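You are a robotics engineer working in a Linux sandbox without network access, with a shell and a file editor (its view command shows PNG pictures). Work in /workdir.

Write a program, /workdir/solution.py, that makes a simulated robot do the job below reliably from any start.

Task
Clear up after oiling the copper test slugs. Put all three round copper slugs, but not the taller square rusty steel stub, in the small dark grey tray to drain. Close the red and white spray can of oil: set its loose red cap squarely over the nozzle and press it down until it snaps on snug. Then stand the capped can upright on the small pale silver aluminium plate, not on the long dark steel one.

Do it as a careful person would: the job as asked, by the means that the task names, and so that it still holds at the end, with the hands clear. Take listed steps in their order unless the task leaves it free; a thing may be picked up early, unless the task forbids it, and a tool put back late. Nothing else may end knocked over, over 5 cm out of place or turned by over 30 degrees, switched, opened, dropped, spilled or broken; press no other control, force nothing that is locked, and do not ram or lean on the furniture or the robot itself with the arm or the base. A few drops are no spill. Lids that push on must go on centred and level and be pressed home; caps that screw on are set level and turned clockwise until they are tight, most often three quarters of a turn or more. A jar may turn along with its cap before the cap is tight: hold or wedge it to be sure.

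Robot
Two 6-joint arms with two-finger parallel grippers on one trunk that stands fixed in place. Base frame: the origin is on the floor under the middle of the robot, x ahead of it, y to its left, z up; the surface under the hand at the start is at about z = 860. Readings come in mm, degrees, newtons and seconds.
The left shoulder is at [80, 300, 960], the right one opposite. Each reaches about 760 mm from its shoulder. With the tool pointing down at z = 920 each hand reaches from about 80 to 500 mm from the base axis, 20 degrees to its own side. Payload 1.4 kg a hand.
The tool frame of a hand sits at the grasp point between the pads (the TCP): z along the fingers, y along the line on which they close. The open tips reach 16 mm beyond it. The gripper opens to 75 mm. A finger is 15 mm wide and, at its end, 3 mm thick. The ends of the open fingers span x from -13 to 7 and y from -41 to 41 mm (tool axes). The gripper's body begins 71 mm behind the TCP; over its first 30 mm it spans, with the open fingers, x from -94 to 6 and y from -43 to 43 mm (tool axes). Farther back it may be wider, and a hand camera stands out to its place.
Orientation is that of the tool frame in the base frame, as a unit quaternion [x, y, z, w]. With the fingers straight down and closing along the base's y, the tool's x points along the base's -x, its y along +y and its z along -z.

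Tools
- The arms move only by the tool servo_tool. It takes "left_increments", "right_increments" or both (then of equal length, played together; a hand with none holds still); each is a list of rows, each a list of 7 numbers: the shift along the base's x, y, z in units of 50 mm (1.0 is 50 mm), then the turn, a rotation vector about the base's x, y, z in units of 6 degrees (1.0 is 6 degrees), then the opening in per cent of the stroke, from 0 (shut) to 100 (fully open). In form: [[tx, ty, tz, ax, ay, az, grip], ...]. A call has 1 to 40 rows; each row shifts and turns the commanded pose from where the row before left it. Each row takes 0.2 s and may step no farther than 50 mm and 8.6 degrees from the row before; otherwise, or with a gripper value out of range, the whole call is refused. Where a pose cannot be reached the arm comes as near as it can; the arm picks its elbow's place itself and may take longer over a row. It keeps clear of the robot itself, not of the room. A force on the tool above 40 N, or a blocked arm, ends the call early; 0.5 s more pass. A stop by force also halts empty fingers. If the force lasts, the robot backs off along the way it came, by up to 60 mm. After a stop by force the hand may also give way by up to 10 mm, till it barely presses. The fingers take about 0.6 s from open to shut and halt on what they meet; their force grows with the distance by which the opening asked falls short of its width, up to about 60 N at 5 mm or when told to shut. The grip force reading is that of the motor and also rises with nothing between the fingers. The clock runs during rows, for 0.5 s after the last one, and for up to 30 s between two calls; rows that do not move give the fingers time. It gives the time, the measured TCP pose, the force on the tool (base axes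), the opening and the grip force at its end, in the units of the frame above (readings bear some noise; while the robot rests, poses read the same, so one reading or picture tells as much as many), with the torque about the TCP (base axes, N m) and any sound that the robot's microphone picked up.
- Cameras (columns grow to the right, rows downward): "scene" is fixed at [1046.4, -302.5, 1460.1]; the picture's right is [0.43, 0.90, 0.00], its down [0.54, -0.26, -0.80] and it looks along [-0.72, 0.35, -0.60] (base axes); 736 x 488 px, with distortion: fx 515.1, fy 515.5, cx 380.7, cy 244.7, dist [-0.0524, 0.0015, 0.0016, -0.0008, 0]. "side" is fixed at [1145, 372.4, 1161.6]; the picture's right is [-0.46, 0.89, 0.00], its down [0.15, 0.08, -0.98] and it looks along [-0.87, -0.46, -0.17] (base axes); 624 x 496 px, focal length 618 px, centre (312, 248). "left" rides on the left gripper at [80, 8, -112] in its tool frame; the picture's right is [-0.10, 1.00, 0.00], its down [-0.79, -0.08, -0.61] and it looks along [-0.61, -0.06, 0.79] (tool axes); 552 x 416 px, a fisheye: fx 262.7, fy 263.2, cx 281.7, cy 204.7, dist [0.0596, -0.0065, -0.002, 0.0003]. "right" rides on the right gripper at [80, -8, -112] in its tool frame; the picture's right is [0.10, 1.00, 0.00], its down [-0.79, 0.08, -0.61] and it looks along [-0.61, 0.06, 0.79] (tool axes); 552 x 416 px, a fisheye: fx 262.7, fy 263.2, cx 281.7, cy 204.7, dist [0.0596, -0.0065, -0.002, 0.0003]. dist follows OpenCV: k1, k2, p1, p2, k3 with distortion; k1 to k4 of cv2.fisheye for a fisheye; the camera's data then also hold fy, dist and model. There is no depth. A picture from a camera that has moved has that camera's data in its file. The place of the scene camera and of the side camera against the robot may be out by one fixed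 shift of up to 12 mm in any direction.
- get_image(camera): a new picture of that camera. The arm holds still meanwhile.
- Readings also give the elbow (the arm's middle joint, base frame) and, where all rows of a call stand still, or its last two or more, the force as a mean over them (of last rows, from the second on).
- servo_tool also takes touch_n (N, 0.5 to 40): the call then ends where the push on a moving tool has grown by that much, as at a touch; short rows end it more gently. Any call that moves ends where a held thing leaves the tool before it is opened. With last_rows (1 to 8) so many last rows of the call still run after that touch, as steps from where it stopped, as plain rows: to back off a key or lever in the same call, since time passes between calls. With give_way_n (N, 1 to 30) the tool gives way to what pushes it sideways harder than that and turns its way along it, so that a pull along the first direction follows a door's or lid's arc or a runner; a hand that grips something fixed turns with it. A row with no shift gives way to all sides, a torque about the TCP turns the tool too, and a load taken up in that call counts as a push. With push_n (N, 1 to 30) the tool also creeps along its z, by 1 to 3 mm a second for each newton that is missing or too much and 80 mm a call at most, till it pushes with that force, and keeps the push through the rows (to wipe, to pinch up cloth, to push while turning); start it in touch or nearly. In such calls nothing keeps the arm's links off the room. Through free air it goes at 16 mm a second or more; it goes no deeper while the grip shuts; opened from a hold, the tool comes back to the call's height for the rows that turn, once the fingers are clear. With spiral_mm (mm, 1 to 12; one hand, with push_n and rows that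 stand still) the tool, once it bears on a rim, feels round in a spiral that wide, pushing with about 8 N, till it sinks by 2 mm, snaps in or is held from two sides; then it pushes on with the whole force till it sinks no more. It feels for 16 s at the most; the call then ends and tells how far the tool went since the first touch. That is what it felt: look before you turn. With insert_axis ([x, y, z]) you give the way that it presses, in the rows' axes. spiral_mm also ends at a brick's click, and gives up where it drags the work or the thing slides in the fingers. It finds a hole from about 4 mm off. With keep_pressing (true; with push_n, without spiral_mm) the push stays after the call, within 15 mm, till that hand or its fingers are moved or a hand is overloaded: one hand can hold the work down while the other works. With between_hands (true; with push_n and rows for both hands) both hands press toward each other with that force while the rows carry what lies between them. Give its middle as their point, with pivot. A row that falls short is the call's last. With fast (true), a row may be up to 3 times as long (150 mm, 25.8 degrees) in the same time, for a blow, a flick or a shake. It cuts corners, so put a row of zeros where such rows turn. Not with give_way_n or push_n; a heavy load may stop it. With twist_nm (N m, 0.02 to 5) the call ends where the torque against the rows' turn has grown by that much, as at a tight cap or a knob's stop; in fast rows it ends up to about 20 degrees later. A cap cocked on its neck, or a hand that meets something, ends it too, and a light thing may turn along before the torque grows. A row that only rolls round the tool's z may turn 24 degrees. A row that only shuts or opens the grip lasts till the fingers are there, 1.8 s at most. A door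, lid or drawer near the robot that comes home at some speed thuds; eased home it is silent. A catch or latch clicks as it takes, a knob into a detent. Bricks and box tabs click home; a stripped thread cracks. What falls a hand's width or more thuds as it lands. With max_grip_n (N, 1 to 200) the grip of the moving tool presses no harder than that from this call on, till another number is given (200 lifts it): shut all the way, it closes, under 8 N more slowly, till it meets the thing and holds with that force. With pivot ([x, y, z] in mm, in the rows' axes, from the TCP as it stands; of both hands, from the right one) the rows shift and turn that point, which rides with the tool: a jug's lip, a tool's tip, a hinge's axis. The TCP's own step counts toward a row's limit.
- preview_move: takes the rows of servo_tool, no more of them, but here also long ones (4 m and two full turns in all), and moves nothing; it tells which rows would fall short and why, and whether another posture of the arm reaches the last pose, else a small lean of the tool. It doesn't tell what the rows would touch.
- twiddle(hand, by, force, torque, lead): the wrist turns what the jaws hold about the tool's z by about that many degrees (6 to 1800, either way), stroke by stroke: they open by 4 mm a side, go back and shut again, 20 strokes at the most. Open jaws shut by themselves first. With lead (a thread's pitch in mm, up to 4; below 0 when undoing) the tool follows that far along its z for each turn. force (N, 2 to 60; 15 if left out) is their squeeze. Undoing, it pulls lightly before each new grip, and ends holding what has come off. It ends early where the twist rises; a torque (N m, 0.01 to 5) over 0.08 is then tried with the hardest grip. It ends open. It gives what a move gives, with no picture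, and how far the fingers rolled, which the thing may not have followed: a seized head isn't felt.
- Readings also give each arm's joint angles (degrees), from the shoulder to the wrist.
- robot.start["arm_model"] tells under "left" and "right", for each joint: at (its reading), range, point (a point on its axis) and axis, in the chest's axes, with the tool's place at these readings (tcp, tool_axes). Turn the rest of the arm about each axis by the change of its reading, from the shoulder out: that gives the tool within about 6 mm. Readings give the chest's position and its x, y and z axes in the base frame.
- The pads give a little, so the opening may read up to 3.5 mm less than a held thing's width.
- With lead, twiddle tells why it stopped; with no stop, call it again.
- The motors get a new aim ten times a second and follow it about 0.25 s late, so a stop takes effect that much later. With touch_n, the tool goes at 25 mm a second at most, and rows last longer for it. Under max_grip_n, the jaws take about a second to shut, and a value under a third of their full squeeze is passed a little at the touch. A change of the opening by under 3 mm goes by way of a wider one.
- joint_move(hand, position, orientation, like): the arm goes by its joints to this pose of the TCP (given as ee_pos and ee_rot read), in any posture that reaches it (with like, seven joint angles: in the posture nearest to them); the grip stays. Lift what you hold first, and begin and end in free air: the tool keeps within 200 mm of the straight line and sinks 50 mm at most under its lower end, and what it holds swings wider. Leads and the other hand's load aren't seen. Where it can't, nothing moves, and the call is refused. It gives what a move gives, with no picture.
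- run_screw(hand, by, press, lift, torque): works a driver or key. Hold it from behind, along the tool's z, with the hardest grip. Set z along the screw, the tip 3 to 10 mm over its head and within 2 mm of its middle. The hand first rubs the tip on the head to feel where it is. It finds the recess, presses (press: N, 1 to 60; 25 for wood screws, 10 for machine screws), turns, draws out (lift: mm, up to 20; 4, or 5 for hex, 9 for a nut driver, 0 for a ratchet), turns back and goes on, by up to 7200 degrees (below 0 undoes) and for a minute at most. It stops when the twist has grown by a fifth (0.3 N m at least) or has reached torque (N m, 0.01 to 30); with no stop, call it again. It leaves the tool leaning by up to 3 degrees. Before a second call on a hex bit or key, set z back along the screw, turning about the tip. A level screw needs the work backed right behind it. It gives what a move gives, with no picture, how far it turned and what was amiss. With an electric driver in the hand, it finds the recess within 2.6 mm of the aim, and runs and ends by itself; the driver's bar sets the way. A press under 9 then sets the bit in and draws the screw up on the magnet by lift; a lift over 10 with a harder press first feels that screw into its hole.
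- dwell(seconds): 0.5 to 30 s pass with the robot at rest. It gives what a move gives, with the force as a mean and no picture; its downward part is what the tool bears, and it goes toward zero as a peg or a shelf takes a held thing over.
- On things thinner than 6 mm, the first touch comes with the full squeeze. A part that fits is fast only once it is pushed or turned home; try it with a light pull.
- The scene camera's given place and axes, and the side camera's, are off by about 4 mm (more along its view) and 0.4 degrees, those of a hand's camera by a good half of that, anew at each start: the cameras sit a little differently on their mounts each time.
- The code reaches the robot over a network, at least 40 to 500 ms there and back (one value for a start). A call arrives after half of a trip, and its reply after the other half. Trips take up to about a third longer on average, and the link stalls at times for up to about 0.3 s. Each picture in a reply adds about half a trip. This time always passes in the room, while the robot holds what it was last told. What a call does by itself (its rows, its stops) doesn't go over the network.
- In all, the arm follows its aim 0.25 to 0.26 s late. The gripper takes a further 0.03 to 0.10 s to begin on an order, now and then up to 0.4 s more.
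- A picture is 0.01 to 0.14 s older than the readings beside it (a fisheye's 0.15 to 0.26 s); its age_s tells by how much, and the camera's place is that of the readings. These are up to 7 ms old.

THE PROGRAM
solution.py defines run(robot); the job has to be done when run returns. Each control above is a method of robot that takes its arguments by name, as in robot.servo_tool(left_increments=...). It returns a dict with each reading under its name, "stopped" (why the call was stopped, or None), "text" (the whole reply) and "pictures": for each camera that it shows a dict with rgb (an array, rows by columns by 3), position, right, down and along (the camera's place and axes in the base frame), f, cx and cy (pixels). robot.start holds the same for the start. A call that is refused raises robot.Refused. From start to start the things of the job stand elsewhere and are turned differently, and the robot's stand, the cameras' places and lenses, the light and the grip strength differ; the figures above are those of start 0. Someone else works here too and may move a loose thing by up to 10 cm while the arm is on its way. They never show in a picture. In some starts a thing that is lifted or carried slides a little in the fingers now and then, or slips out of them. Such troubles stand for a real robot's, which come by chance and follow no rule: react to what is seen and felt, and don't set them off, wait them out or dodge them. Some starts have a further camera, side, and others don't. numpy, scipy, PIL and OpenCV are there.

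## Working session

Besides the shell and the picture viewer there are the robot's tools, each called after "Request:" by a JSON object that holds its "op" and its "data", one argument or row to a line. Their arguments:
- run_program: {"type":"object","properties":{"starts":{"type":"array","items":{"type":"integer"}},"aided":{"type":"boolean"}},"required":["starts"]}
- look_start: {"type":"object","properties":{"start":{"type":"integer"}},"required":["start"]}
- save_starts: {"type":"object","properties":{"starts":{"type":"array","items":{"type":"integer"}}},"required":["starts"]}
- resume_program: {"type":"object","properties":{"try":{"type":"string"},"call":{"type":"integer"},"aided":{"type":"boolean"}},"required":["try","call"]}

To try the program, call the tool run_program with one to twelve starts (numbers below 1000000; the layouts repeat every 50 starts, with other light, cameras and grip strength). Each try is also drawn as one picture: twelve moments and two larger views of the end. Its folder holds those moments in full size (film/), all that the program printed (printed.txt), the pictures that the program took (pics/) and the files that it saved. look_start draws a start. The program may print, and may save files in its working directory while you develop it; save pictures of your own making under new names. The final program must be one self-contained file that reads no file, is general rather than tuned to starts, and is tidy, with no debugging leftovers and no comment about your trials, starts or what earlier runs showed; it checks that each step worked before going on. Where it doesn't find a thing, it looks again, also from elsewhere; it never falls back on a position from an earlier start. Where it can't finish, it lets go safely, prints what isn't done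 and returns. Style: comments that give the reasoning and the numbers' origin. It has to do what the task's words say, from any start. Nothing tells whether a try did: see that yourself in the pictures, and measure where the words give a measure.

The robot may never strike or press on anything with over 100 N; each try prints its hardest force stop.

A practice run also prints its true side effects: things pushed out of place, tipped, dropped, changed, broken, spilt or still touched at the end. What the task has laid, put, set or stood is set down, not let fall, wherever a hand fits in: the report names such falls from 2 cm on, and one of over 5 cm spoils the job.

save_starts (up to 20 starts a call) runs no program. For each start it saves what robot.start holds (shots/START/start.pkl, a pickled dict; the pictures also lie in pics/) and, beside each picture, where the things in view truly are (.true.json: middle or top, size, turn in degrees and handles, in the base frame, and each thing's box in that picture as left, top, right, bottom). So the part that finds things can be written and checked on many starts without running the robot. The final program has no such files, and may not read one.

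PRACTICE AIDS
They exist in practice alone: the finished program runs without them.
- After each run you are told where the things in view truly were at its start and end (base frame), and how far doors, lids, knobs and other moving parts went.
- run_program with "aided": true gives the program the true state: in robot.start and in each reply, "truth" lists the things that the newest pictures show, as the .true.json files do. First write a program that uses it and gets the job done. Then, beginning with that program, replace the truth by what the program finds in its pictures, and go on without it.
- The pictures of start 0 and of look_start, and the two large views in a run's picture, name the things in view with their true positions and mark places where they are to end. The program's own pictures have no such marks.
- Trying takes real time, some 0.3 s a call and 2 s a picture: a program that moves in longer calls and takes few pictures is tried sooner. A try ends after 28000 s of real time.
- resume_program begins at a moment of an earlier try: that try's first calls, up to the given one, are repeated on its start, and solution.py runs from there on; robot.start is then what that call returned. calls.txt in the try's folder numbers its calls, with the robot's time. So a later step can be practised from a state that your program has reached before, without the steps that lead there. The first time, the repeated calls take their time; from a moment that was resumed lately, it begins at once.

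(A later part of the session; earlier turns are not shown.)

Request:
{"op": "run_program", "data": {
  "starts": [54,63,66,80,104,113],
  "aided": true
}}

```text
start 54: the program ran to its end; ended at 581 s after 323 calls; force stops 0; side effects: none; picture: runs/020_start54/film.png
truly, at the start (base frame, mm): tall copper slug middle [584.0, 35.0, 889.0], turned 132.0 degrees; offcut tray middle [710.0, -70.0, 877.0], turned 72.0 degrees; medium copper slug middle [533.0, 13.0, 877.0], turned 175.0 degrees; short copper slug middle [645.0, 82.0, 875.0], turned -25.0 degrees; lid middle [590.0, 193.0, 883.0], turned -90.0 degrees; penetrating oil can middle [563.0, -120.0, 941.0], turned 87.0 degrees; aluminium coupon middle [656.0, -248.0, 862.0], turned 107.0 degrees; tool chest key middle [499.0, -340.0, 765.0], turned to 0.0 degrees (shut 0.0, open 90.0); rusty steel stub middle [696.0, 191.0, 916.0], turned -80.0 degrees; top tool chest drawer middle [674.0, -340.0, 691.0], slid to 0.0 (shut 0.0, open 380.0); second tool chest drawer middle [674.0, -340.0, 616.0], slid to 0.0 (shut 0.0, open 380.0)
truly, at the end (base frame, mm): tall copper slug middle [707.0, -120.0, 893.0], turned 116.0 degrees; offcut tray middle [711.0, -70.0, 877.0], turned 72.0 degrees; medium copper slug middle [666.0, -103.0, 881.0], turned 127.0 degrees; short copper slug middle [694.0, -66.0, 879.0], turned -53.0 degrees; lid middle [654.0, -248.0, 1017.0], turned -143.0 degrees; penetrating oil can middle [654.0, -248.0, 945.0], turned 70.0 degrees; aluminium coupon middle [656.0, -248.0, 862.0], turned 107.0 degrees; tool chest key middle [499.0, -340.0, 765.0], turned to 0.0 degrees (shut 0.0, open 90.0); rusty steel stub middle [696.0, 191.0, 916.0],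 turned -80.0 degrees
truly, parts that move: tool chest key turns from 0 (shut) to 90 (open) degrees: 0 at the start, 0 to 0 on the way, 0 at the end; top tool chest drawer slides from 0 (shut) to 380 (open) mm: 0 at the start, 0 to 0 on the way, 0 at the end; second tool chest drawer slides from 0 (shut) to 380 (open) mm: 0 at the start, 0 to 0 on the way, 0 at the end; G-clamp pad slides from 0 (shut) to 70 (open) mm: 50 at the start, 50 to 50 on the way, 50 at the end; third tool chest drawer slides from 0 (shut) to 380 (open) mm: 0 at the start, 0 to 0 on the way, 0 at the end
Planning anew: the tall slug has slipped.
The tall slug has slipped out of the right hand.
All done.

start 63: the program ran to its end; ended at 503 s after 351 calls; force stops 0; side effects: none; picture: runs/020_start63/film.png
truly, at the start (base frame, mm): tall copper slug middle [664.0, 58.0, 889.0], turned -29.0 degrees; offcut tray middle [703.0, -135.0, 877.0], turned -86.0 degrees; medium copper slug middle [535.0, -44.0, 877.0], turned -179.0 degrees; short copper slug middle [517.0, 95.0, 875.0], turned 63.0 degrees; lid middle [540.0, 166.0, 883.0], turned -90.0 degrees; penetrating oil can middle [503.0, -140.0, 941.0], turned 88.0 degrees; aluminium coupon middle [608.0, -266.0, 862.0], turned 0.0 degrees; tool chest key middle [449.0, -240.0, 765.0], turned to 0.0 degrees (shut 0.0, open 90.0); rusty steel stub middle [646.0, 164.0, 916.0], turned -80.0 degrees; top tool chest drawer middle [624.0, -240.0, 691.0], slid to 0.0 (shut 0.0, open 380.0); second tool chest drawer middle [624.0, -240.0, 616.0], slid to 0.0 (shut 0.0, open 380.0); third tool chest drawer middle [615.0, -240.0, 518.0], slid to 0.0 (shut 0.0, open 380.0)
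truly, at the end (base frame, mm): tall copper slug middle [717.0, -167.0, 893.0], turned -80.0 degrees; offcut tray middle [703.0, -135.0, 877.0], turned -86.0 degrees; medium copper slug middle [688.0, -120.0, 881.0], turned 160.0 degrees; short copper slug middle [679.0, -176.0, 879.0], turned 24.0 degrees; lid middle [607.0, -264.0, 1017.0], turned -173.0 degrees; penetrating oil can middle [607.0, -264.0, 945.0], turned 83.0 degrees; aluminium coupon middle [608.0, -266.0, 862.0], turned 0.0 degrees; tool chest key middle [449.0, -240.0, 765.0], turned to 0.0 degrees (shut 0.0, open 90.0); rusty steel stub middle [646.0, 164.0, 916.0], turned -80.0 degrees
truly, parts that move: tool chest key turns from 0 (shut) to 90 (open) degrees: 0 at the start, 0 to 0 on the way, 0 at the end; top tool chest drawer slides from 0 (shut) to 380 (open) mm: 0 at the start, 0 to 0 on the way, 0 at the end; second tool chest drawer slides from 0 (shut) to 380 (open) mm: 0 at the start, 0 to 0 on the way, 0 at the end; third tool chest drawer slides from 0 (shut) to 380 (open) mm: 0 at the start, 0 to 0 on the way, 0 at the end; G-clamp pad slides from 0 (shut) to 70 (open) mm: 50 at the start, 50 to 50 on the way, 50 at the end; G-clamp screw turns from 0 (shut) to 12600 (open) degrees: 9000 at the start, 9000 to 9000 on the way, 9000 at the end
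Planning anew: the tall slug has slipped.
The tall slug has slipped out of the right hand.
All done.

start 66: the program ran to its end; ended at 436 s after 248 calls; force stops 0; side effects: none; picture: runs/020_start66/film.png
truly, at the start (base frame, mm): tall copper slug middle [553.0, 117.0, 889.0], turned -3.0 degrees; offcut tray middle [700.0, 36.0, 877.0], turned -90.0 degrees; medium copper slug middle [611.0, 140.0, 877.0], turned -80.0 degrees; short copper slug middle [607.0, 91.0, 875.0], turned 23.0 degrees; lid middle [590.0, 266.0, 883.0], turned -90.0 degrees; penetrating oil can middle [543.0, -99.0, 941.0], turned 10.0 degrees; aluminium coupon middle [656.0, -182.0, 862.0], turned 108.0 degrees; tool chest key middle [499.0, -140.0, 765.0], turned to 0.0 degrees (shut 0.0, open 90.0); rusty steel stub middle [696.0, 264.0, 916.0], turned -80.0 degrees; top tool chest drawer middle [674.0, -140.0, 691.0], slid to 0.0 (shut 0.0, open 380.0); second tool chest drawer middle [674.0, -140.0, 616.0], slid to 0.0 (shut 0.0, open 380.0)
truly, at the end (base frame, mm): tall copper slug middle [700.0, 83.0, 893.0], turned -2.0 degrees; offcut tray middle [700.0, 36.0, 877.0], turned -90.0 degrees; medium copper slug middle [665.0, 59.0, 881.0], turned -98.0 degrees; short copper slug middle [679.0, 15.0, 879.0], turned 39.0 degrees; lid middle [655.0, -186.0, 1017.0], turned -136.0 degrees; penetrating oil can middle [655.0, -186.0, 945.0], turned -1.0 degrees; aluminium coupon middle [656.0, -182.0, 862.0], turned 108.0 degrees; tool chest key middle [499.0, -140.0, 765.0], turned to 0.0 degrees (shut 0.0, open 90.0); rusty steel stub middle [696.0, 264.0, 916.0], turned -80.0 degrees
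truly, parts that move: tool chest key turns from 0 (shut) to 90 (open) degrees: 0 at the start, 0 to 0 on the way, 0 at the end; top tool chest drawer slides from 0 (shut) to 380 (open) mm: 0 at the start, 0 to 0 on the way, 0 at the end; second tool chest drawer slides from 0 (shut) to 380 (open) mm: 0 at the start, 0 to 0 on the way, 0 at the end; third tool chest drawer slides from 0 (shut) to 380 (open) mm: 0 at the start, 0 to 0 on the way, 0 at the end; G-clamp pad slides from 0 (shut) to 70 (open) mm: 50 at the start, 50 to 50 on the way, 50 at the end
Planning anew: the first small slug has been moved.
All done.

start 80: the program ran to its end; ended at 415 s after 266 calls; force stops 0; side effects: none; picture: runs/020_start80/film.png
truly, at the start (base frame, mm): tall copper slug middle [490.0, 76.0, 889.0], turned 41.0 degrees; offcut tray middle [671.0, -77.0, 877.0], turned -5.0 degrees; medium copper slug middle [544.0, -22.0, 877.0], turned 156.0 degrees; short copper slug middle [553.0, 64.0, 875.0], turned -156.0 degrees; lid middle [540.0, 188.0, 883.0], turned -90.0 degrees; penetrating oil can middle [513.0, -149.0, 941.0], turned 105.0 degrees; aluminium coupon middle [653.0, -245.0, 862.0], turned 141.0 degrees; tool chest key middle [449.0, -240.0, 765.0], turned to 0.0 degrees (shut 0.0, open 90.0); rusty steel stub middle [646.0, 186.0, 916.0], turned -80.0 degrees; top tool chest drawer middle [624.0, -240.0, 691.0], slid to 0.0 (shut 0.0, open 380.0); second tool chest drawer middle [624.0, -240.0, 616.0], slid to 0.0 (shut 0.0, open 380.0); third tool chest drawer middle [615.0, -240.0, 518.0], slid to 0.0 (shut 0.0, open 380.0)
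truly, at the end (base frame, mm): tall copper slug middle [613.0, -107.0, 893.0], turned 34.0 degrees; offcut tray middle [671.0, -77.0, 877.0], turned -5.0 degrees; medium copper slug middle [641.0, -73.0, 881.0], turned 126.0 degrees; short copper slug middle [685.0, -94.0, 879.0], turned 177.0 degrees; lid middle [651.0, -246.0, 1017.0], turned -140.0 degrees; penetrating oil can middle [651.0, -246.0, 945.0], turned 91.0 degrees; aluminium coupon middle [653.0, -245.0, 862.0], turned 141.0 degrees; tool chest key middle [449.0, -240.0, 765.0], turned to 0.0 degrees (shut 0.0, open 90.0); rusty steel stub middle [646.0, 186.0, 916.0], turned -80.0 degrees
truly, parts that move: tool chest key turns from 0 (shut) to 90 (open) degrees: 0 at the start, 0 to 0 on the way, 0 at the end; top tool chest drawer slides from 0 (shut) to 380 (open) mm: 0 at the start, 0 to 0 on the way, 0 at the end; second tool chest drawer slides from 0 (shut) to 380 (open) mm: 0 at the start, 0 to 0 on the way, 0 at the end; third tool chest drawer slides from 0 (shut) to 380 (open) mm: 0 at the start, 0 to 0 on the way, 0 at the end
All done.

start 104: the program ran to its end; ended at 516 s after 299 calls; force stops 0; side effects: none; picture: runs/020_start104/film.png
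truly, at the start (base frame, mm): tall copper slug middle [584.0, 35.0, 889.0], turned 132.0 degrees; offcut tray middle [710.0, -70.0, 877.0], turned 72.0 degrees; medium copper slug middle [533.0, 13.0, 877.0], turned 175.0 degrees; short copper slug middle [645.0, 82.0, 875.0], turned -25.0 degrees; lid middle [590.0, 193.0, 883.0], turned -90.0 degrees; penetrating oil can middle [563.0, -120.0, 941.0], turned 87.0 degrees; aluminium coupon middle [656.0, -248.0, 862.0], turned 107.0 degrees; tool chest key middle [499.0, -340.0, 765.0], turned to 0.0 degrees (shut 0.0, open 90.0); rusty steel stub middle [696.0, 191.0, 916.0], turned -80.0 degrees; top tool chest drawer middle [674.0, -340.0, 691.0], slid to 0.0 (shut 0.0, open 380.0); second tool chest drawer middle [674.0, -340.0, 616.0], slid to 0.0 (shut 0.0, open 380.0)
truly, at the end (base frame, mm): tall copper slug middle [699.0, -51.0, 893.0], turned 118.0 degrees; offcut tray middle [711.0, -70.0, 877.0], turned 72.0 degrees; medium copper slug middle [670.0, -102.0, 881.0], turned 160.0 degrees; short copper slug middle [714.0, -108.0, 879.0], turned -61.0 degrees; lid middle [658.0, -248.0, 1017.0], turned -136.0 degrees; penetrating oil can middle [658.0, -248.0, 945.0], turned 70.0 degrees; aluminium coupon middle [656.0, -248.0, 862.0], turned 107.0 degrees; tool chest key middle [499.0, -340.0, 765.0], turned to 0.0 degrees (shut 0.0, open 90.0)
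truly, parts that move: tool chest key turns from 0 (shut) to 90 (open) degrees: 0 at the start, 0 to 0 on the way, 0 at the end; top tool chest drawer slides from 0 (shut) to 380 (open) mm: 0 at the start, 0 to 0 on the way, 0 at the end; second tool chest drawer slides from 0 (shut) to 380 (open) mm: 0 at the start, 0 to 0 on the way, 0 at the end; G-clamp pad slides from 0 (shut) to 70 (open) mm: 50 at the start, 50 to 50 on the way, 50 at the end; third tool chest drawer slides from 0 (shut) to 380 (open) mm: 0 at the start, 0 to 0 on the way, 0 at the end
Planning anew: the tall slug has been moved.
Planning anew: stopped in row 7 (left hand): the held thing left the tool; the commanded pose is now the measured one.
The first small slug has slipped out of the left hand.
All done.

start 113: the program ran to its end; ended at 452 s after 286 calls; force stops 0; side effects: none; picture: runs/020_start113/film.png
truly, at the start (base frame, mm): tall copper slug middle [664.0, 58.0, 889.0], turned -29.0 degrees; offcut tray middle [703.0, -135.0, 877.0], turned -86.0 degrees; medium copper slug middle [535.0, -44.0, 877.0], turned -179.0 degrees; short copper slug middle [517.0, 95.0, 875.0], turned 63.0 degrees; lid middle [540.0, 166.0, 883.0], turned -90.0 degrees; penetrating oil can middle [503.0, -140.0, 941.0], turned 88.0 degrees; aluminium coupon middle [608.0, -266.0, 862.0], turned 0.0 degrees; tool chest key middle [449.0, -240.0, 765.0], turned to 0.0 degrees (shut 0.0, open 90.0); rusty steel stub middle [646.0, 164.0, 916.0], turned -80.0 degrees; top tool chest drawer middle [624.0, -240.0, 691.0], slid to 0.0 (shut 0.0, open 380.0); second tool chest drawer middle [624.0, -240.0, 616.0], slid to 0.0 (shut 0.0, open 380.0); third tool chest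 drawer middle [615.0, -240.0, 518.0], slid to 0.0 (shut 0.0, open 380.0)
truly, at the end (base frame, mm): tall copper slug middle [722.0, -146.0, 893.0], turned -64.0 degrees; offcut tray middle [703.0, -135.0, 877.0], turned -86.0 degrees; medium copper slug middle [690.0, -168.0, 881.0], turned 165.0 degrees; short copper slug middle [684.0, -113.0, 879.0], turned 39.0 degrees; lid middle [612.0, -265.0, 1017.0], turned -173.0 degrees; penetrating oil can middle [612.0, -265.0, 945.0], turned 81.0 degrees; aluminium coupon middle [608.0, -266.0, 862.0], turned 0.0 degrees; tool chest key middle [449.0, -240.0, 765.0], turned to 0.0 degrees (shut 0.0, open 90.0); rusty steel stub middle [646.0, 164.0, 916.0], turned -80.0 degrees
truly, parts that move: tool chest key turns from 0 (shut) to 90 (open) degrees: 0 at the start, 0 to 0 on the way, 0 at the end; top tool chest drawer slides from 0 (shut) to 380 (open) mm: 0 at the start, 0 to 0 on the way, 0 at the end; second tool chest drawer slides from 0 (shut) to 380 (open) mm: 0 at the start, 0 to 0 on the way, 0 at the end; third tool chest drawer slides from 0 (shut) to 380 (open) mm: 0 at the start, 0 to 0 on the way, 0 at the end; G-clamp pad slides from 0 (shut) to 70 (open) mm: 50 at the start, 50 to 50 on the way, 50 at the end; G-clamp screw turns from 0 (shut) to 12600 (open) degrees: 9000 at the start, 9000 to 9000 on the way, 9000 at the end
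All done.
```

```bash
cd /workdir/dev; python s.py 020 1500 | head -120
```

```text
020_start104 L2<can~ r70 s-17>; L9<tal r60 s1>; L10 tal:0.67>>65; L10 PLANNING ANEW: THE TALL SLUG HAS BEEN MOVED.; L10<tal r60 s-1>; L16<sec r45 s-4>; L22<fir~ l50 s-1>; !! c137 None stopped in row 7 (left hand): the held thing left the tool; the commanded pose is now the measured one push 1.9 openi; L26 PLANNING ANEW: STOPPED IN ROW 7 (LEFT HAND): THE HELD THING LEFT THE TOOL; THE COMMANDED P; L26 THE FIRST SMALL SLUG HAS SLIPPED OUT OF THE LEFT HAND.; L27 fir:0.75>>38; L28<fir r55 s-10>; L34<cap~ l30 s10>; L40<cap r50 s18>; !! c251 snap None push -12.0 opening 64.8; L49<can r70 s29>; L59 ALL DONE. | grasp dz 0. -2.8 6.1 2.3 1.4 5.7 4.9 -3.
020_start113 L2<can~ l70 s-2>; L10<fir r50 s10>; L16<sec r50 s22>; L23<tal~ l60 s8>; L29<tal r60 s24>; L35 tal*:0.72[5,1,1]>>11; L36<cap l50 s14>; !! c235 snap None push -12.0 opening 64.3; L47<can r80 s27>; L52 can*:0.30[3,-2,12]>>22; L53 can*:0.30[3,-3,13]; L54 can*:0.31[3,-3,14]; L57 ALL DONE. | grasp dz 4.8 5.4 2.6 3.1 4.6 2.1 7.
020_start54 L2<can~ r70 s-14>; L9<tal r60 s-5>; L14 PLANNING ANEW: THE TALL SLUG HAS SLIPPED.; !! c69 None stopped in row 1 (right hand): the held thing left the tool; the commanded pose is now the measured one push 0.0 openi; L14 THE TALL SLUG HAS SLIPPED OUT OF THE RIGHT HAND.; L15 tal:0.82>>17; L16<tal r60 s-3>; L22<sec r50 s-10>; L26 sec*:0.75>>10; L27<fir~ l50 s-3>; L33<fir r55 s7>; L39<cap~ l30 s10>; L45<cap r45 s18>; L50 cap*:0.83[-2,-1,2]>>10; !! c278 snap None push -12.0 opening 64.0; L55<can r70 s29>; L64 ALL DONE. | grasp dz 1.8 0.5 4.5 3.9 4.5 3.9 8.2 6.1 1.8
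020_start63 L2<can~ l70 s-0>; L10<fir r50 s14>; L17<sec r45 s22>; L25<tal~ l52 s17>; L32<tal r60 s24>; L35 PLANNING ANEW: THE TALL SLUG HAS SLIPPED.; !! c181 None stopped in row 2 (right hand): the held thing left the tool; the commanded pose is now the measured one push 0.0 open; L35 THE TALL SLUG HAS SLIPPED OUT OF THE RIGHT HAND.; L36 tal:0.82>>21; L37<tal r60 s19>; L43<cap~ l50 s6>; L49 cap*:0.73>>10; L50<cap l30 s20>; !! c295 snap None push -12.0 opening 64.2; L59<can r80 s27>; L66 can*:0.43[2,-2,6]>>12; L67 can*:0.44[2,-3,8]; L71 ALL DONE. | grasp dz 5.3 6.7 4.4 8.6 2.2 3.4 5.3 9. 8.9
020_start66 L2<tal l60 s-16>; L5 fir:0.68>>88; L5 PLANNING ANEW: THE FIRST SMALL SLUG HAS BEEN MOVED.; L5<fir l55 s-8>; L11<sec l50 s-4>; L17<tal l60 s15>; L23<cap~ l30 s6>; L30<cap r50 s17>; !! c205 snap None push -12.0 opening 64.1; L39<can r70 s29>; L47 ALL DONE. | grasp dz 2. 3.5 2.1 6.1 8.5 -0.9
020_start80 L2<fir r50 s10>; L8<can~ r70 s0>; L14 can*:0.53[-2,-4,-2]>>11; L15<tal r60 s9>; L22<sec r50 s15>; L28<cap~ l30 s10>; L34<cap r50 s18>; L40 cap*:0.80[-2,-3,2]>>25; !! c221 snap None push -10.0 opening 63.7; L44<can r70 s29>; L53 ALL DONE. | grasp dz 4.6 -0.6 4.9 2.1 4.2 2. -1.1
```

View /workdir/runs/020_start54/film.png

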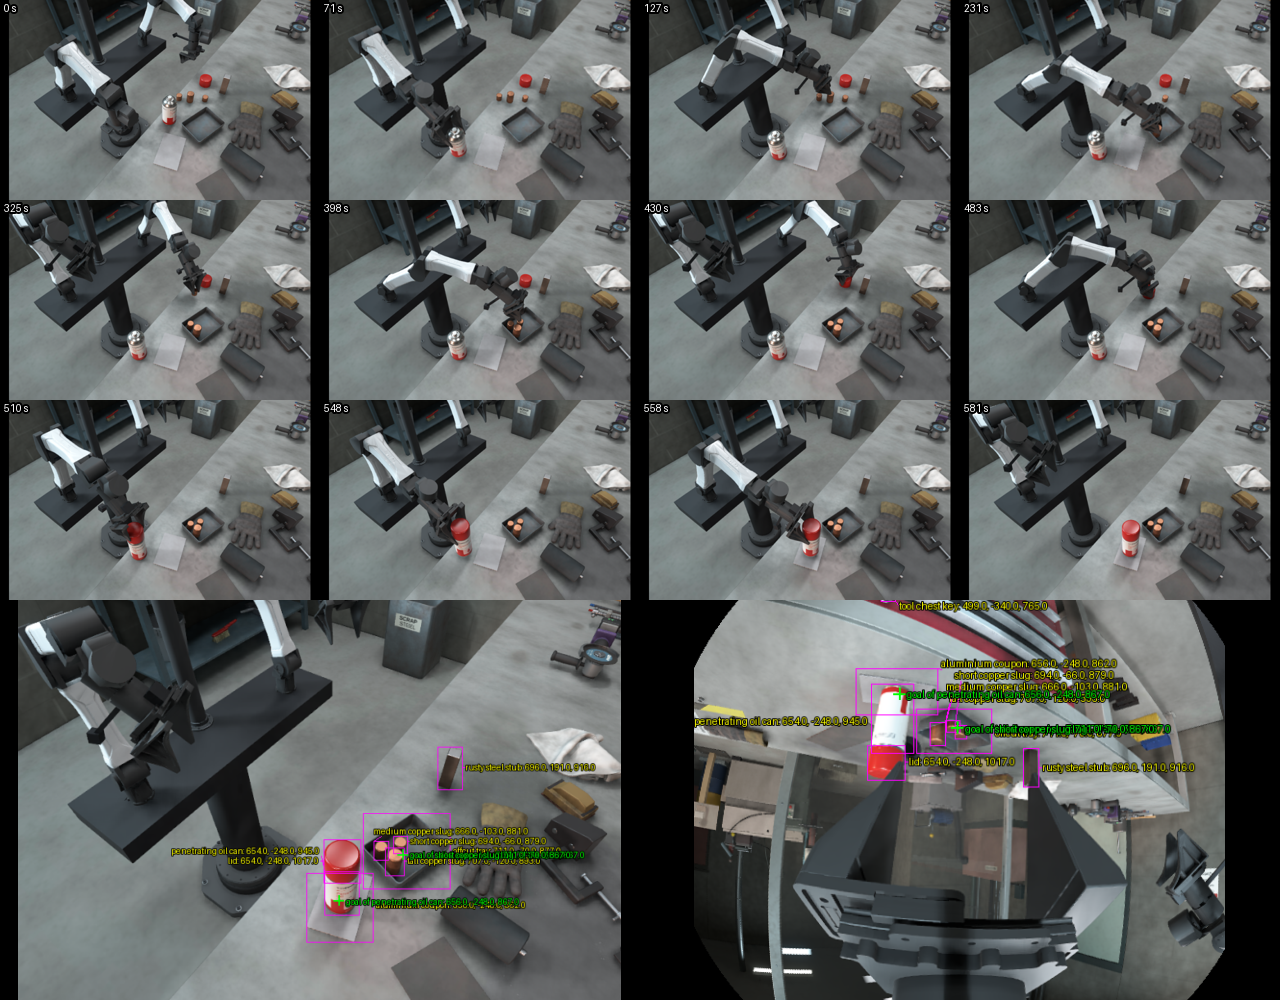

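```bash
cd /workdir/dev; head -30 ../runs/019_start63/log.txt | cut -c1-260; echo; head -30 ../runs/020_start63/log.txt | cut -c1-260; ls ../runs/019_start63 | head -20; diff <(sed -n 1,2000p prog_019.py) prog_020.py
```

```text
  L1 c8 t10 can:0.71 cap:0.86 tal:0.77 fir:0.81 sec:0.65 tra:0.49 stu:0.58 pla:0.55 44.7s
  L2 c8 t10 can:0.71 cap:0.86 tal:0.77 fir:0.82 sec:0.65 tra:0.49 stu:0.58 pla:0.55[0,-3,0] 4.6s
next_move second small slug right score -3 lean 50 head 42 relay  74.7s
set_opening right 43 -> 42.9 force 0 0.0s
  L3 c12 t47 can:0.62 cap:0.83 tal:0.79 fir:0.75 sec:0.58 tra:0.41 stu:0.57 pla:0.73 1.9s
      at [500.4  74.1 927.2] lag [-0.1 -3.5  2.4  0.1  0.2 -0.1] err [-9.3  2.2 -7.8  1.7  2.4 -0.9] 
  L4 c17 t52 can:0.67 cap:0.84 tal:0.80 fir:0.77 sec:0.60[-1,2,1] tra:0.44 stu:0.54 pla:0.74 1.8s
      at [497.5  94.1 930.2] lag [ 0.5  0.3  6.5  0.3 -0.3 -0.1] err [-8.3  2.4 -8.3  1.6  2.5 -0.6] 
  L5 c20 t56 can:0.68 cap:0.75 tal:0.80 fir:0.78 sec:0.42[-1,2,1] tra:0.46 stu:0.50 pla:0.72 1.7s
      at [508.3 103.1 888.1] lag [-0.2 -0.6  7.2  0.2 -0.3  0.1] err [-7.   2.2 -8.4  1.3  2.8 -0.5] 
set_opening right 0 -> 28.3 force 56 0.0s
  L6 c25 t63 can:0.64 cap:0.80 tal:0.81 fir:0.77 sec*:0.46 tra:0.47 stu:0.54 pla:0.73 1.8s
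      at [507.7 102.5 899.5] lag [-0.7 -1.3 -4.9 -0.5  0.7 -0. ] err [-7.3  2.2 -9.8  1.1  3.1 -0.6] held [8.5 0.3 7.1] tilt 1.4
  L7 c28 t69 can:0.68 cap:0.85 tal:0.80 fir:0.79 sec*:0.56[-2,0,3]>>8 tra:0.45 stu:0.56 pla:0.69 2.1s
      at [ 517.2  -65.9 1043. ] lag [-1.  -0.1 12.   0.2 -0.7  0.1] err [-11.6   5.5  -3.4   2.1   2.2  -0.1] held [9.  0.5 8. ] tilt 1.1
  L8 c31 t75 can:0.71 cap:0.80 tal:0.81 fir:0.00 sec*:0.58[0,0,3] tra:0.49 stu:0.56 pla:0.70 0.4s
      at [ 675.  -162.6  951.3] lag [-1.   1.1  6.9  0.1 -0.3  0.3] err [-6.4  4.3 -3.   2.6  2.  -0.3] held [9.  0.2 6.8] tilt 0.1
set_opening right 38 -> 38.0 force 0 0.0s
  L9 c41 t88 can:0.59 cap:0.80 tal:0.79 fir:0.00 sec:0.75 tra:0.45 stu:0.57 pla:0.69 2.1s
      at [ 673.6 -160.9  931.4] lag [ 3.4 -0.1  1.1 -0.3  0.2 -0.1] err [-5.8  3.9 -4.   2.8  1.6 -0.6] 
next_move first small slug right score 1 lean 45 head -15 relay  32.6s
set_opening right 43 -> 42.9 force 0 0.0s
  L10 c46 t127 can:0.65 cap:0.82 tal:0.78 fir:0.78 sec:0.61 tra:0.43 stu:0.54 pla:0.71 2.0s
      at [509.4 -33.7 925.4] lag [-0.2 -0.4  5.7  0.2 -0.6 -0. ] err [-6.1  4.9 -7.9  2.1  1.2 -1.2] 
  L11 c49 t130 can:0.68 cap:0.82 tal:0.78 fir:0.78 sec:0.64 tra:0.44 stu:0.54 pla:0.71 2.0s
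      at [511.9 -32.1 924.7] lag [-0.6 -0.1  1.2 -0.2  0.2 -0.2] err [-6.   5.  -8.3  2.1  1.2 -1.1] 
  L12 c53 t135 can:0.67 cap:0.80 tal:0.78 fir:0.69 sec:0.68 tra:0.40 stu:0.54 pla:0.71 2.0s
      at [527.4 -36.3 889.2] lag [-0.1  0.7  7.7  0.2 -0.6 -0.3] err [-5.4  4.  -7.9  2.4  1.3 -0.8] 
set_opening right 0 -> 28.0 force 57 0.0s
  L13 c58 t142 can:0.70 cap:0.79 tal:0.78 fir*:0.74 sec:0.60 tra:0.48 stu:0.50 pla:0.71 1.9s

  L1 c8 t10 can:0.71 cap:0.86 tal:0.77 fir:0.81 sec:0.65 tra:0.49 stu:0.58 pla:0.56 45.3s
  L2 c8 t10 can:0.71 cap:0.86 tal:0.77 fir:0.81 sec:0.65 tra:0.49 stu:0.58 pla:0.56 4.5s
next_move can left score -0 lean 70 head -45 relay {'near': array([501.3, 265. , 860. ])} 87.4s
set_opening left 75 -> 75.3 force 0 0.0s
  L3 c14 t48 can:0.72 cap:0.78 tal:0.76 fir:0.82 sec:0.70 tra:0.42 stu:0.61 pla:0.68 2.1s
      at [440.3 -87.7 979.2] lag [ 0.2  0.2  0.4  0.4  0.3 -0.1] err [-9.7  5.6  1.1  0.7 -1.8 -1.2] 
  L4 c19 t54 can:0.70 cap:0.79 tal:0.76 fir:0.82 sec:0.70 tra:0.41 stu:0.61 pla:0.68 1.9s
      at [441.1 -85.4 975. ] lag [-0.3 -0.2 -0.2  0.1  0.1 -0.4] err [-11.3   4.1   1.2   0.7  -1.7  -1.6] 
  L5 c22 t57 can:0.70 cap:0.78 tal:0.76 fir:0.81 sec:0.70 tra:0.41 stu:0.60 pla:0.69 1.9s
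      at [442.4 -84.1 974.9] lag [-0.8 -0.2 -0.5  0.1  0.2 -0.5] err [-11.2   4.    1.6   0.8  -1.7  -1.8] 
  L6 c26 t63 can:0.61[-3,0,0] cap:0.79 tal:0.77 fir:0.80 sec:0.70 tra:0.39 stu:0.60 pla:0.67 1.8s
      at [ 492.2 -134.2  961.1] lag [ 0.1 -0.1  5.3 -0.4 -0.5 -0.5] err [-11.7   3.4   0.3   0.6  -2.   -1.5] 
set_opening left 0 -> 65.4 force 57 0.0s
  L7 c31 t69 can*:0.60[-3,0,-1] cap:0.79 tal:0.77 fir:0.81 sec:0.70 tra:0.38 stu:0.61 pla:0.67[-1,-3,0] 1.7s
      at [ 492.1 -132.2  966.2] lag [ -0.9   2.1 -11.7   1.5   1.6  -0.2] err [-10.9   3.2  -2.1   0.7  -1.7  -1.7] held [20.4 -0.2  5.4] tilt 2.7
  L8 c34 t75 can*:0.62[-2,2,-1]>>8 cap:0.80 tal:0.79 fir:0.80 sec:0.70 tra:0.50[1,-2,0] stu:0.53 pla:0.58[-1,-3,0] 0.4s
      at [ 463.4   74.2 1023.5] lag [-1.  -1.5  0.9  0.9  1.5 -0.3] err [-9.   5.6  2.5  1.1 -1.5 -1.5] held [20.8 -0.2  4.7] tilt 1.1
  L9 c37 t79 can*:0.66>>8 cap:0.83 tal:0.81 fir:0.80 sec:0.74 tra:0.46 stu:0.47 pla:0.67[-1,-3,0] 2.0s
      at [506.1 271.4 989.8] lag [-1.5  0.2 -0.1 -0.1  0.7  0. ] err [-5.8  8.1  5.1  0.8 -0.3 -0.6] held [20.3 -0.3  5.2] tilt 1.5
set_opening left 75 -> 74.9 force 0 0.0s
  L10 c46 t93 can:0.68 cap:0.82 tal:0.79 fir:0.81 sec:0.73 tra:0.40 stu:0.49 pla:0.65[-1,-2,0] 1.8s
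      at [437.4 269.2 987.4] lag [ 2.7 -0.3  9.6  0.1 -0.5 -0.1] err [-4.8  8.2  6.2  0.7 -0.6 -0.5] 
next_move first small slug right score 14 lean 50 head 29 relay  1.0s
set_opening right 43 -> 43.2 force 0 0.0s
  L11 c51 t104 can:0.65 cap:0.80 tal:0.79 fir:0.81 sec:0.51 tra:0.40 stu:0.42 pla:0.75[-1,-3,0] 2.2s
      at [512.5 -65.2 929.7] lag [-1.3 -2.8  1.4 -0.1  0.3 -0.1] err [-7.6  1.8 -5.9  2.3  1.8 -0.3] 
  L12 c56 t110 can:0.66 cap:0.80 tal:0.78 fir:0.80 sec:0.55 tra:0.41 stu:0.44 pla:0.69[-1,-3,0] 2.4s
      at [513.3 -47.2 928.5] lag [-0.3 -0.3  4.   0.1 -0.1  0.1] err [-7.9  0.7 -5.6  2.1  2.1 -0.3] 
  L13 c59 t114 can:0.65 cap:0.78 tal:0.77 fir:0.64 sec:0.47 tra:0.42[1,-3,0] stu:0.45 pla:0.74[-1,-3,0] 2.4s
      at [528.3 -39.3 888.1] lag [-0.7 -0.4  6.7  0.2 -0.4 -0. ] err [-6.   0.3 -5.3  2.   2.5  0. ] 
L001.jpg
L002.jpg
L003.jpg
L004.jpg
L005.jpg
L006.jpg
L007.jpg
L008.jpg
L009.jpg
L010.jpg
L011.jpg
L012.jpg
L013.jpg
L014.jpg
L015.jpg
L016.jpg
L017.jpg
L018.jpg
L019.jpg
L020.jpg
318a319
>         self.release = FULL_OPENING  # the opening that clears all of what it holds
437,438c438,440
<             if self.reply["stopped"]:
<                 if "blocked" in self.reply["stopped"] and self.held and self.push >= 0:
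---
>             stopped = self.reply["stopped"]
>             if stopped:
>                 if "blocked" in stopped and self.held and self.push >= 0:
441,443c443,446
<                 self.command = self.aim = self.reading
<                 self.push, self.trim = 0.0, np.zeros(3)
<                 raise Setback(self.reply["stopped"])
---
>                 self.break_off(stopped, self.reading, 0.0)
>             if "out of reach" in self.reply["text"]:  # a row that falls short is the call's last
>                 self.break_off(f"the {self.name} arm has reached its limit",
>                                self.pushing(self.reading, self.push), self.push)
445,446c448,454
<         if self.slipped:
<             raise Setback(f"the {self.held.name} has slipped")
---
>         if self.slipped:  # rid of the weight, the hand has sprung up
>             self.break_off(f"the {self.held.name} has slipped", last, 0.0)
> 
>     def break_off(self, why, command, push):
>         """Whatever follows starts from where the tool is, not from where it was sent."""
>         self.aim, self.command, self.push, self.trim = self.reading, command, push, np.zeros(3)
>         raise Setback(why)
747,748c755
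<     yaws = np.arange(0, 180 if shape in (TALL_SLUG, SMALL_SLUG) else 360, 15)
<     return [np.eye(4), *(about(Z, yaws) @ lying if fallen else [])]
---
>     return [np.eye(4), *(about(Z, np.arange(0, 180, 15)) @ lying if fallen else [])]
988c995,996
<             better, pose = self.search(thing, views, WORK_LOW, WORK_HIGH, fallen=thing.known)
---
>             better, pose = self.search(thing, views, WORK_LOW, WORK_HIGH,
>                                        fallen=thing.known and thing in self.slugs)
1101,1104d1108
< def release_opening(arm):
<     return jaw_opening(arm.held_width + 1, RELEASE_SPARE)  # the pads have given by 1 mm
< 
< 
1137c1141
<             front = [[scene.edge + 12, y] for y in (points[:, 1].min() - 100, points[:, 1].max() + 100)]
---
>             front = [[scene.edge + 12, y] for y in (points[:, 1].min() - 250, points[:, 1].max() + 250)]
1360d1363
<         opening = release_opening(arm)
1366c1369
<                 (scores,), (poses,) = self.rate(arm, arm.held, hold, goals, opening, headings)
---
>                 (scores,), (poses,) = self.rate(arm, arm.held, hold, goals, arm.release, headings)
1436c1439
< LOOKOUTS = [([400, 130, 1120], -5), ([430, 400, 1120], -55)]
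---
> LOOKOUTS = [([400, 130, 1120], -5), ([400, 390, 1110], -25)]
1518c1521
<                 arm.go([tool_pose(np.multiply(point, [1, arm.side, 1]), heading * arm.side, 35)], speed=300)
---
>                 arm.go([tool_pose(np.multiply(point, [1, arm.side, 1]), heading * arm.side, 40)], speed=300)
1564a1568
>         arm.release = jaw_opening(move.width, RELEASE_SPARE)
1602c1606
<         arm.set_opening(release_opening(arm))
---
>         arm.set_opening(arm.release)
1684c1688
<         if not rests_on(scene.can, scene.plate, 30) or scene.can.lying:
---
>         if not rests_on(scene.can, scene.plate, 30):
1690,1693c1694,1696
<         """The first step left, or None.  A slug that can't be found doesn't hold up the rest."""
<         def usable(thing):
<             return thing not in self.missing() and (thing in self.scene.slugs or not thing.lying)
< 
---
>         """The first step left, or None.  A slug that can't be found doesn't hold up the rest;
>         a can that can't be found might lie in the way of anything."""
>         missing = self.missing()
1695,1696c1698,1699
<             things = [thing for thing in step.things if usable(thing)]
<             if things and usable(step.support):
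---
>             things = [thing for thing in step.things if thing not in missing]
>             if things and step.support not in missing and self.scene.can not in missing:
1699c1702,1703
<                 return None
---
>                 break
>         return None
```

```bash
cd /workdir/dev; sed 's/points\[:, 1\].min() - 250, points\[:, 1\].max() + 250/points[:, 1].min() - 100, points[:, 1].max() + 100/' prog.py > /tmp/p.py; diff prog.py /tmp/p.py; cat /tmp/p.py hooks.py > ../solution.py; python s.py 019 900 | grep -E "start54|start63"
```

```text
1141c1141
<             front = [[scene.edge + 12, y] for y in (points[:, 1].min() - 250, points[:, 1].max() + 250)]
---
>             front = [[scene.edge + 12, y] for y in (points[:, 1].min() - 100, points[:, 1].max() + 100)]
019_start54 L2<can~ l70 s-35>; L10<tal r60 s-1>; L11 tal:0.77>>54; L11 PLANNING ANEW: THE TALL SLUG HAS BEEN MOVED.; L11<tal r60 s2>; L17<sec r45 s-2>; L23<can~ l70 s-11>; L25 PLANNING ANEW: THE CAN HAS SLIPPED.; L26 can*:0.67>>57; !! c139 thud, thud, thud, thud None push 0.0 opening 22.8; L27 can?:0.01[776,-320,908]; L28 can?:0.01[776,-320,908]; L29 can?:0.01[776,-320,908]; L30 can?:0.01[776,-320,908]; L31 can?:0.01[776,-320,908]; L32 can?:0.01[776,-320,908]; L33 can?:0.01[776,-320,908]; L34 can?:0.01[776,-320,908]; L35 can?:0.01[776,-320,908]; L36 can?:0.01[776,-320,908]; L36<can~ r70 s-18>; L37 can?:0.04[776,-320,908]; L37 PLANNING ANEW: THE CAN IS NOT TO BE SEEN WHERE IT WAS.; L38 can?:0.01[776,-320,908]; L39 can?:0.01[776,-320,908]; L40 can?:0.01[776,-320,908]; L41 can?:0.01[776,-320,908]; L42 can?:0.01[776,-320,908]; L43 can?:0.01[776,-320,908]; L44 can?:0.01[776,-320,908]; L45 can?:0.01[776,- | grasp dz 5.6 7.9 2.9 2.2
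019_start63 L2<sec r50 s-3>; L9<fir r45 s1>; !! c59 None stopped in row 9 (right hand): the held thing left the tool; the commanded pose is now the measured one push 1.9 openi; L13 PLANNING ANEW: STOPPED IN ROW 9 (RIGHT HAND): THE HELD THING LEFT THE TOOL; THE COMMANDED ; L13 THE FIRST SMALL SLUG HAS SLIPPED OUT OF THE RIGHT HAND.; L14 fir:0.80>>89; L15<can~ l70 s3>; L23<fir r50 s16>; L29<can~ l70 s-5>; L32 PLANNING ANEW: THE CAN HAS SLIPPED.; L33 can*:0.67>>62; !! c164 thud None push 0.0 opening 24.2; L34 can?:0.01[158,55,908]; L35 can?:0.01[158,55,908]; L36 can?:0.01[158,56,908]; L37 can?:0.01[158,56,908]; L38 can?:0.01[158,56,908]; L39 can?:0.01[158,56,908]; L40 can?:0.01[158,56,908]; L41 can:0.36[245,200,860]>>175; L41<tal~ l60 s10>; L42 can:0.17[245,200,860]; L43 can:0.22[245,200,860]; L44 can:0.20[245,200,860]; L44 PLANNING ANEW: THE LEFT HAND STAYS 48 MM OFF ITS AIM.; L44<tal~ l52 s9>; L45 ca | grasp dz 7.2 7.7 6.7 4.7 1.3
```

Request:
{"op": "run_program", "data": {
  "starts": [54,63],
  "aided": true
}}

```text
start 54: the program ran to its end; ended at 724 s after 401 calls; force stops 0; side effects: none; picture: runs/021_start54/film.png
truly, at the start (base frame, mm): tall copper slug middle [584.0, 35.0, 889.0], turned 132.0 degrees; offcut tray middle [710.0, -70.0, 877.0], turned 72.0 degrees; medium copper slug middle [533.0, 13.0, 877.0], turned 175.0 degrees; short copper slug middle [645.0, 82.0, 875.0], turned -25.0 degrees; lid middle [590.0, 193.0, 883.0], turned -90.0 degrees; penetrating oil can middle [563.0, -120.0, 941.0], turned 87.0 degrees; aluminium coupon middle [656.0, -248.0, 862.0], turned 107.0 degrees; tool chest key middle [499.0, -340.0, 765.0], turned to 0.0 degrees (shut 0.0, open 90.0); rusty steel stub middle [696.0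, 191.0, 916.0], turned -80.0 degrees; top tool chest drawer middle [674.0, -340.0, 691.0], slid to 0.0 (shut 0.0, open 380.0); second tool chest drawer middle [674.0, -340.0, 616.0], slid to 0.0 (shut 0.0, open 380.0)
truly, at the end (base frame, mm): tall copper slug middle [689.0, -49.0, 893.0], turned 114.0 degrees; offcut tray middle [711.0, -70.0, 877.0], turned 72.0 degrees; medium copper slug middle [674.0, -105.0, 878.0], turned 170.0 degrees; short copper slug middle [704.0, -105.0, 879.0], turned -81.0 degrees; lid middle [657.0, -249.0, 1017.0], turned -135.0 degrees; penetrating oil can middle [657.0, -249.0, 945.0], turned 71.0 degrees; aluminium coupon middle [656.0, -248.0, 862.0], turned 107.0 degrees; tool chest key middle [499.0, -340.0, 765.0], turned to 0.0 degrees (shut 0.0, open 90.0); rusty steel stub middle [696.0, 191.0, 916.0], turned -80.0 degrees
truly, parts that move: tool chest key turns from 0 (shut) to 90 (open) degrees: 0 at the start, 0 to 0 on the way, 0 at the end; top tool chest drawer slides from 0 (shut) to 380 (open) mm: 0 at the start, 0 to 0 on the way, 0 at the end; second tool chest drawer slides from 0 (shut) to 380 (open) mm: 0 at the start, 0 to 0 on the way, 0 at the end; G-clamp pad slides from 0 (shut) to 70 (open) mm: 50 at the start, 50 to 50 on the way, 50 at the end; third tool chest drawer slides from 0 (shut) to 380 (open) mm: 0 at the start, 0 to 0 on the way, 0 at the end
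Planning anew: stopped in row 10 (right hand): the held thing left the tool; the commanded pose is now the measured one.
The second small slug has slipped out of the right hand.
Planning anew: stopped in row 4 (right hand): the held thing left the tool; the commanded pose is now the measured one.
The second small slug has slipped out of the right hand.
Planning anew: the first small slug has been moved.
All done.

start 63: the program ran to its end; ended at 430 s after 263 calls; force stops 0; side effects: none; picture: runs/021_start63/film.png
truly, at the start (base frame, mm): tall copper slug middle [664.0, 58.0, 889.0], turned -29.0 degrees; offcut tray middle [703.0, -135.0, 877.0], turned -86.0 degrees; medium copper slug middle [535.0, -44.0, 877.0], turned -179.0 degrees; short copper slug middle [517.0, 95.0, 875.0], turned 63.0 degrees; lid middle [540.0, 166.0, 883.0], turned -90.0 degrees; penetrating oil can middle [503.0, -140.0, 941.0], turned 88.0 degrees; aluminium coupon middle [608.0, -266.0, 862.0], turned 0.0 degrees; tool chest key middle [449.0, -240.0, 765.0], turned to 0.0 degrees (shut 0.0, open 90.0); rusty steel stub middle [646.0, 164.0, 916.0], turned -80.0 degrees; top tool chest drawer middle [624.0, -240.0, 691.0], slid to 0.0 (shut 0.0, open 380.0); second tool chest drawer middle [624.0, -240.0, 616.0], slid to 0.0 (shut 0.0, open 380.0); third tool chest drawer middle [615.0, -240.0, 518.0], slid to 0.0 (shut 0.0, open 380.0)
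truly, at the end (base frame, mm): tall copper slug middle [708.0, -136.0, 893.0], turned -50.0 degrees; offcut tray middle [703.0, -135.0, 877.0], turned -86.0 degrees; medium copper slug middle [676.0, -121.0, 881.0], turned -141.0 degrees; short copper slug middle [689.0, -168.0, 879.0], turned 33.0 degrees; lid middle [606.0, -267.0, 1017.0], turned -141.0 degrees; penetrating oil can middle [606.0, -267.0, 945.0], turned 71.0 degrees; aluminium coupon middle [608.0, -266.0, 862.0], turned 0.0 degrees; tool chest key middle [449.0, -240.0, 765.0], turned to 0.0 degrees (shut 0.0, open 90.0); rusty steel stub middle [646.0, 164.0, 916.0], turned -80.0 degrees
truly, parts that move: tool chest key turns from 0 (shut) to 90 (open) degrees: 0 at the start, 0 to 0 on the way, 0 at the end; top tool chest drawer slides from 0 (shut) to 380 (open) mm: 0 at the start, 0 to 0 on the way, 0 at the end; second tool chest drawer slides from 0 (shut) to 380 (open) mm: 0 at the start, 0 to 0 on the way, 0 at the end; third tool chest drawer slides from 0 (shut) to 380 (open) mm: 0 at the start, 0 to 0 on the way, 0 at the end; G-clamp pad slides from 0 (shut) to 70 (open) mm: 50 at the start, 50 to 50 on the way, 50 at the end; G-clamp screw turns from 0 (shut) to 12600 (open) degrees: 9000 at the start, 9000 to 9000 on the way, 9000 at the end
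All done.
```

```bash
cd /workdir/dev; grep -n -A14 "L23 " ../runs/019_start54/log.txt | cut -c1-250; sed -n 120,145p ../runs/019_start54/calls.txt | cut -c1-200; echo; grep -n -A12 "L30 " ../runs/019_start63/log.txt | cut -c1-250; cat replay.py | head -40
```

```text
58:  L23 c116 t236 can:0.38 cap:0.78 tal:0.80 fir:0.81 sec:0.65 tra:0.48 stu:0.65 pla:0.67[2,-4,0] 1.9s
59-      at [653.7 -93.1 921.6] lag [ 1.1 -0.4 -4.5 -0.3  1.   0.2] err [-2.6 10.9 -5.7  0.2  1.1  0.2] 
60-next_move can left score -11 lean 70 head -19 relay {'near': array([556.8,  -5. , 860. ])} 1.1s
61-set_opening left 75 -> 74.6 force 0 0.0s
62-  L24 c124 t252 can:0.71 cap:0.82[-2,2,0] tal:0.82 fir:0.78 sec:0.78 tra:0.48 stu:0.51 pla:0.62[1,-4,0] 1.9s
63-      at [488.1 155.8 977. ] lag [-0.6  0.6  2.1  0.1  0.1 -0.4] err [-11.8  17.4   6.5   0.3  -1.7  -2.8] 
64-  L25 c128 t258 can:0.64 cap:0.80[-2,2,0] tal:0.79 fir:0.78 sec:0.77 tra:0.46 stu:0.55 pla:0.63[1,-4,0] 1.9s
65-      at [554.6 130.  959. ] lag [-0.7 -0.6  2.2  0.2  0.2  0. ] err [-11.8  15.5   6.4   0.4  -1.3  -2.9] 
66-set_opening left 0 -> 64.8 force 60 0.0s
67-PRINT Planning anew: the can has slipped.
68-  L26 c134 t268 can*:0.67>>57 cap:0.78[-2,2,0] tal:0.82 fir:0.78 sec:0.77 tra:0.53 stu:0.61 pla:0.69[1,-4,0] 0.7s
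69-      at [ 566.7  127.5 1016.2] lag [10.1 -3.7 57.8 -1.8 -4.8  0.1] err [-11.1  16.3   6.4   0.6  -1.7  -2.7] held [77.3 -0.3  2.1] tilt 0.2
70-set_opening left 23 -> 22.8 force 1 0.0s
71-  !! c139 thud, thud, thud, thud None push 0.0 opening 22.8
72-  L27 c143 t279 can?:0.01[776,-320,908] cap:0.85[-3,2,0] tal:0.81 fir:0.67 sec:0.78 tra:0.52 stu:0.61 pla:0.60[0,-3,0] 12.0s
120 249.9 s servo_tool
121 251.0 s servo_tool
122 252.1 s servo_tool
123 252.3 s get_image
124 252.6 s get_image
125 257.0 s servo_tool
126 258.1 s servo_tool
127 258.3 s get_image
128 258.6 s get_image
129 262.6 s servo_tool
130 263.7 s servo_tool
131 265.8 s servo_tool
132 267.5 s servo_tool
133 267.7 s get_image
134 268.0 s get_image
135 270.7 s servo_tool
136 272.0 s servo_tool
137 273.9 s servo_tool
138 276.3 s servo_tool
139 279.2 s servo_tool
140 279.4 s get_image
141 279.8 s get_image
142 280.1 s get_image
143 280.4 s get_image
144 305.9 s servo_tool
145 306.1 s get_image

75:  L30 c145 t300 can:0.71[-2,2,0] cap:0.84 tal:0.81 fir:0.77 sec:0.77 tra:0.50 stu:0.52 pla:0.56 2.0s
76-      at [438.6  78.1 979.8] lag [ 0.1  0.2  4.6  0.  -0.1  0.2] err [-6.4  5.6  4.6  0.8 -1.4 -0.3] 
77-  L31 c150 t307 can:0.65 cap:0.82 tal:0.81 fir:0.77 sec:0.77 tra:0.51 stu:0.49 pla:0.62 0.4s
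78-      at [499.5  40.7 956.8] lag [-0.4 -0.3  1.3  0.2  0.2  0.3] err [-6.   4.8  3.2  1.2 -1.5 -0.5] 
79-set_opening left 0 -> 64.7 force 57 0.0s
80-  L32 c155 t312 can*:0.55 cap:0.81 tal:0.81 fir:0.78 sec:0.77 tra:0.50 stu:0.54 pla:0.55 0.4s
81-      at [500.6  40.8 975.3] lag [ 0.4 -0.2 -3.9  0.8  1.4  0.3] err [-5.7  4.8  2.1  1.2 -1.1 -0.4] held [13.9 -0.1  4.8] tilt 1.5
82-PRINT Planning anew: the can has slipped.
83-  L33 c159 t316 can*:0.67>>62 cap:0.80 tal:0.79 fir:0.78 sec:0.77 tra:0.51 stu:0.59 pla:0.68 0.7s
84-      at [ 512.4  -11.  1020.6] lag [ 13.5 -51.7  37.9  -2.5  -4.1  -3.5] err [-7.1  5.2  4.6  1.1 -1.4 -0.7] held [78.8 -0.2 11. ] tilt 0.2
85-set_opening left 24 -> 24.3 force 1 0.0s
86-  !! c164 thud None push 0.0 opening 24.2
87-  L34 c168 t328 can?:0.01[158,55,908] cap:0.86 tal:0.81 fir:0.75 sec:0.60 tra:0.54 stu:0.61 pla:0.57 8.9s
"""Replays a recorded try's replies into the current dev build (until the calls differ in kind)."""
import sys,os,pickle,runpy,glob
d=glob.glob('/workdir/runs/%s*'%sys.argv[1])[0]; start,calls=pickle.load(open(d+'/calls.pkl','rb'))
os.makedirs('/tmp/rp',exist_ok=True); os.chdir('/tmp/rp')
class R:
    class Refused(Exception): pass
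    def __init__(s): s.start=start; s.i=0
    def nxt(s,kind):
        if s.i>=len(calls) or calls[s.i][0]!=kind: print('diverged at',s.i); sys.exit()
        s.i+=1; return calls[s.i-1][2]
    def get_image(s,camera): return s.nxt('image')
    def servo_tool(s,**k): return s.nxt('servo')
runpy.run_path('/workdir/solution.py')['run'](R())
```

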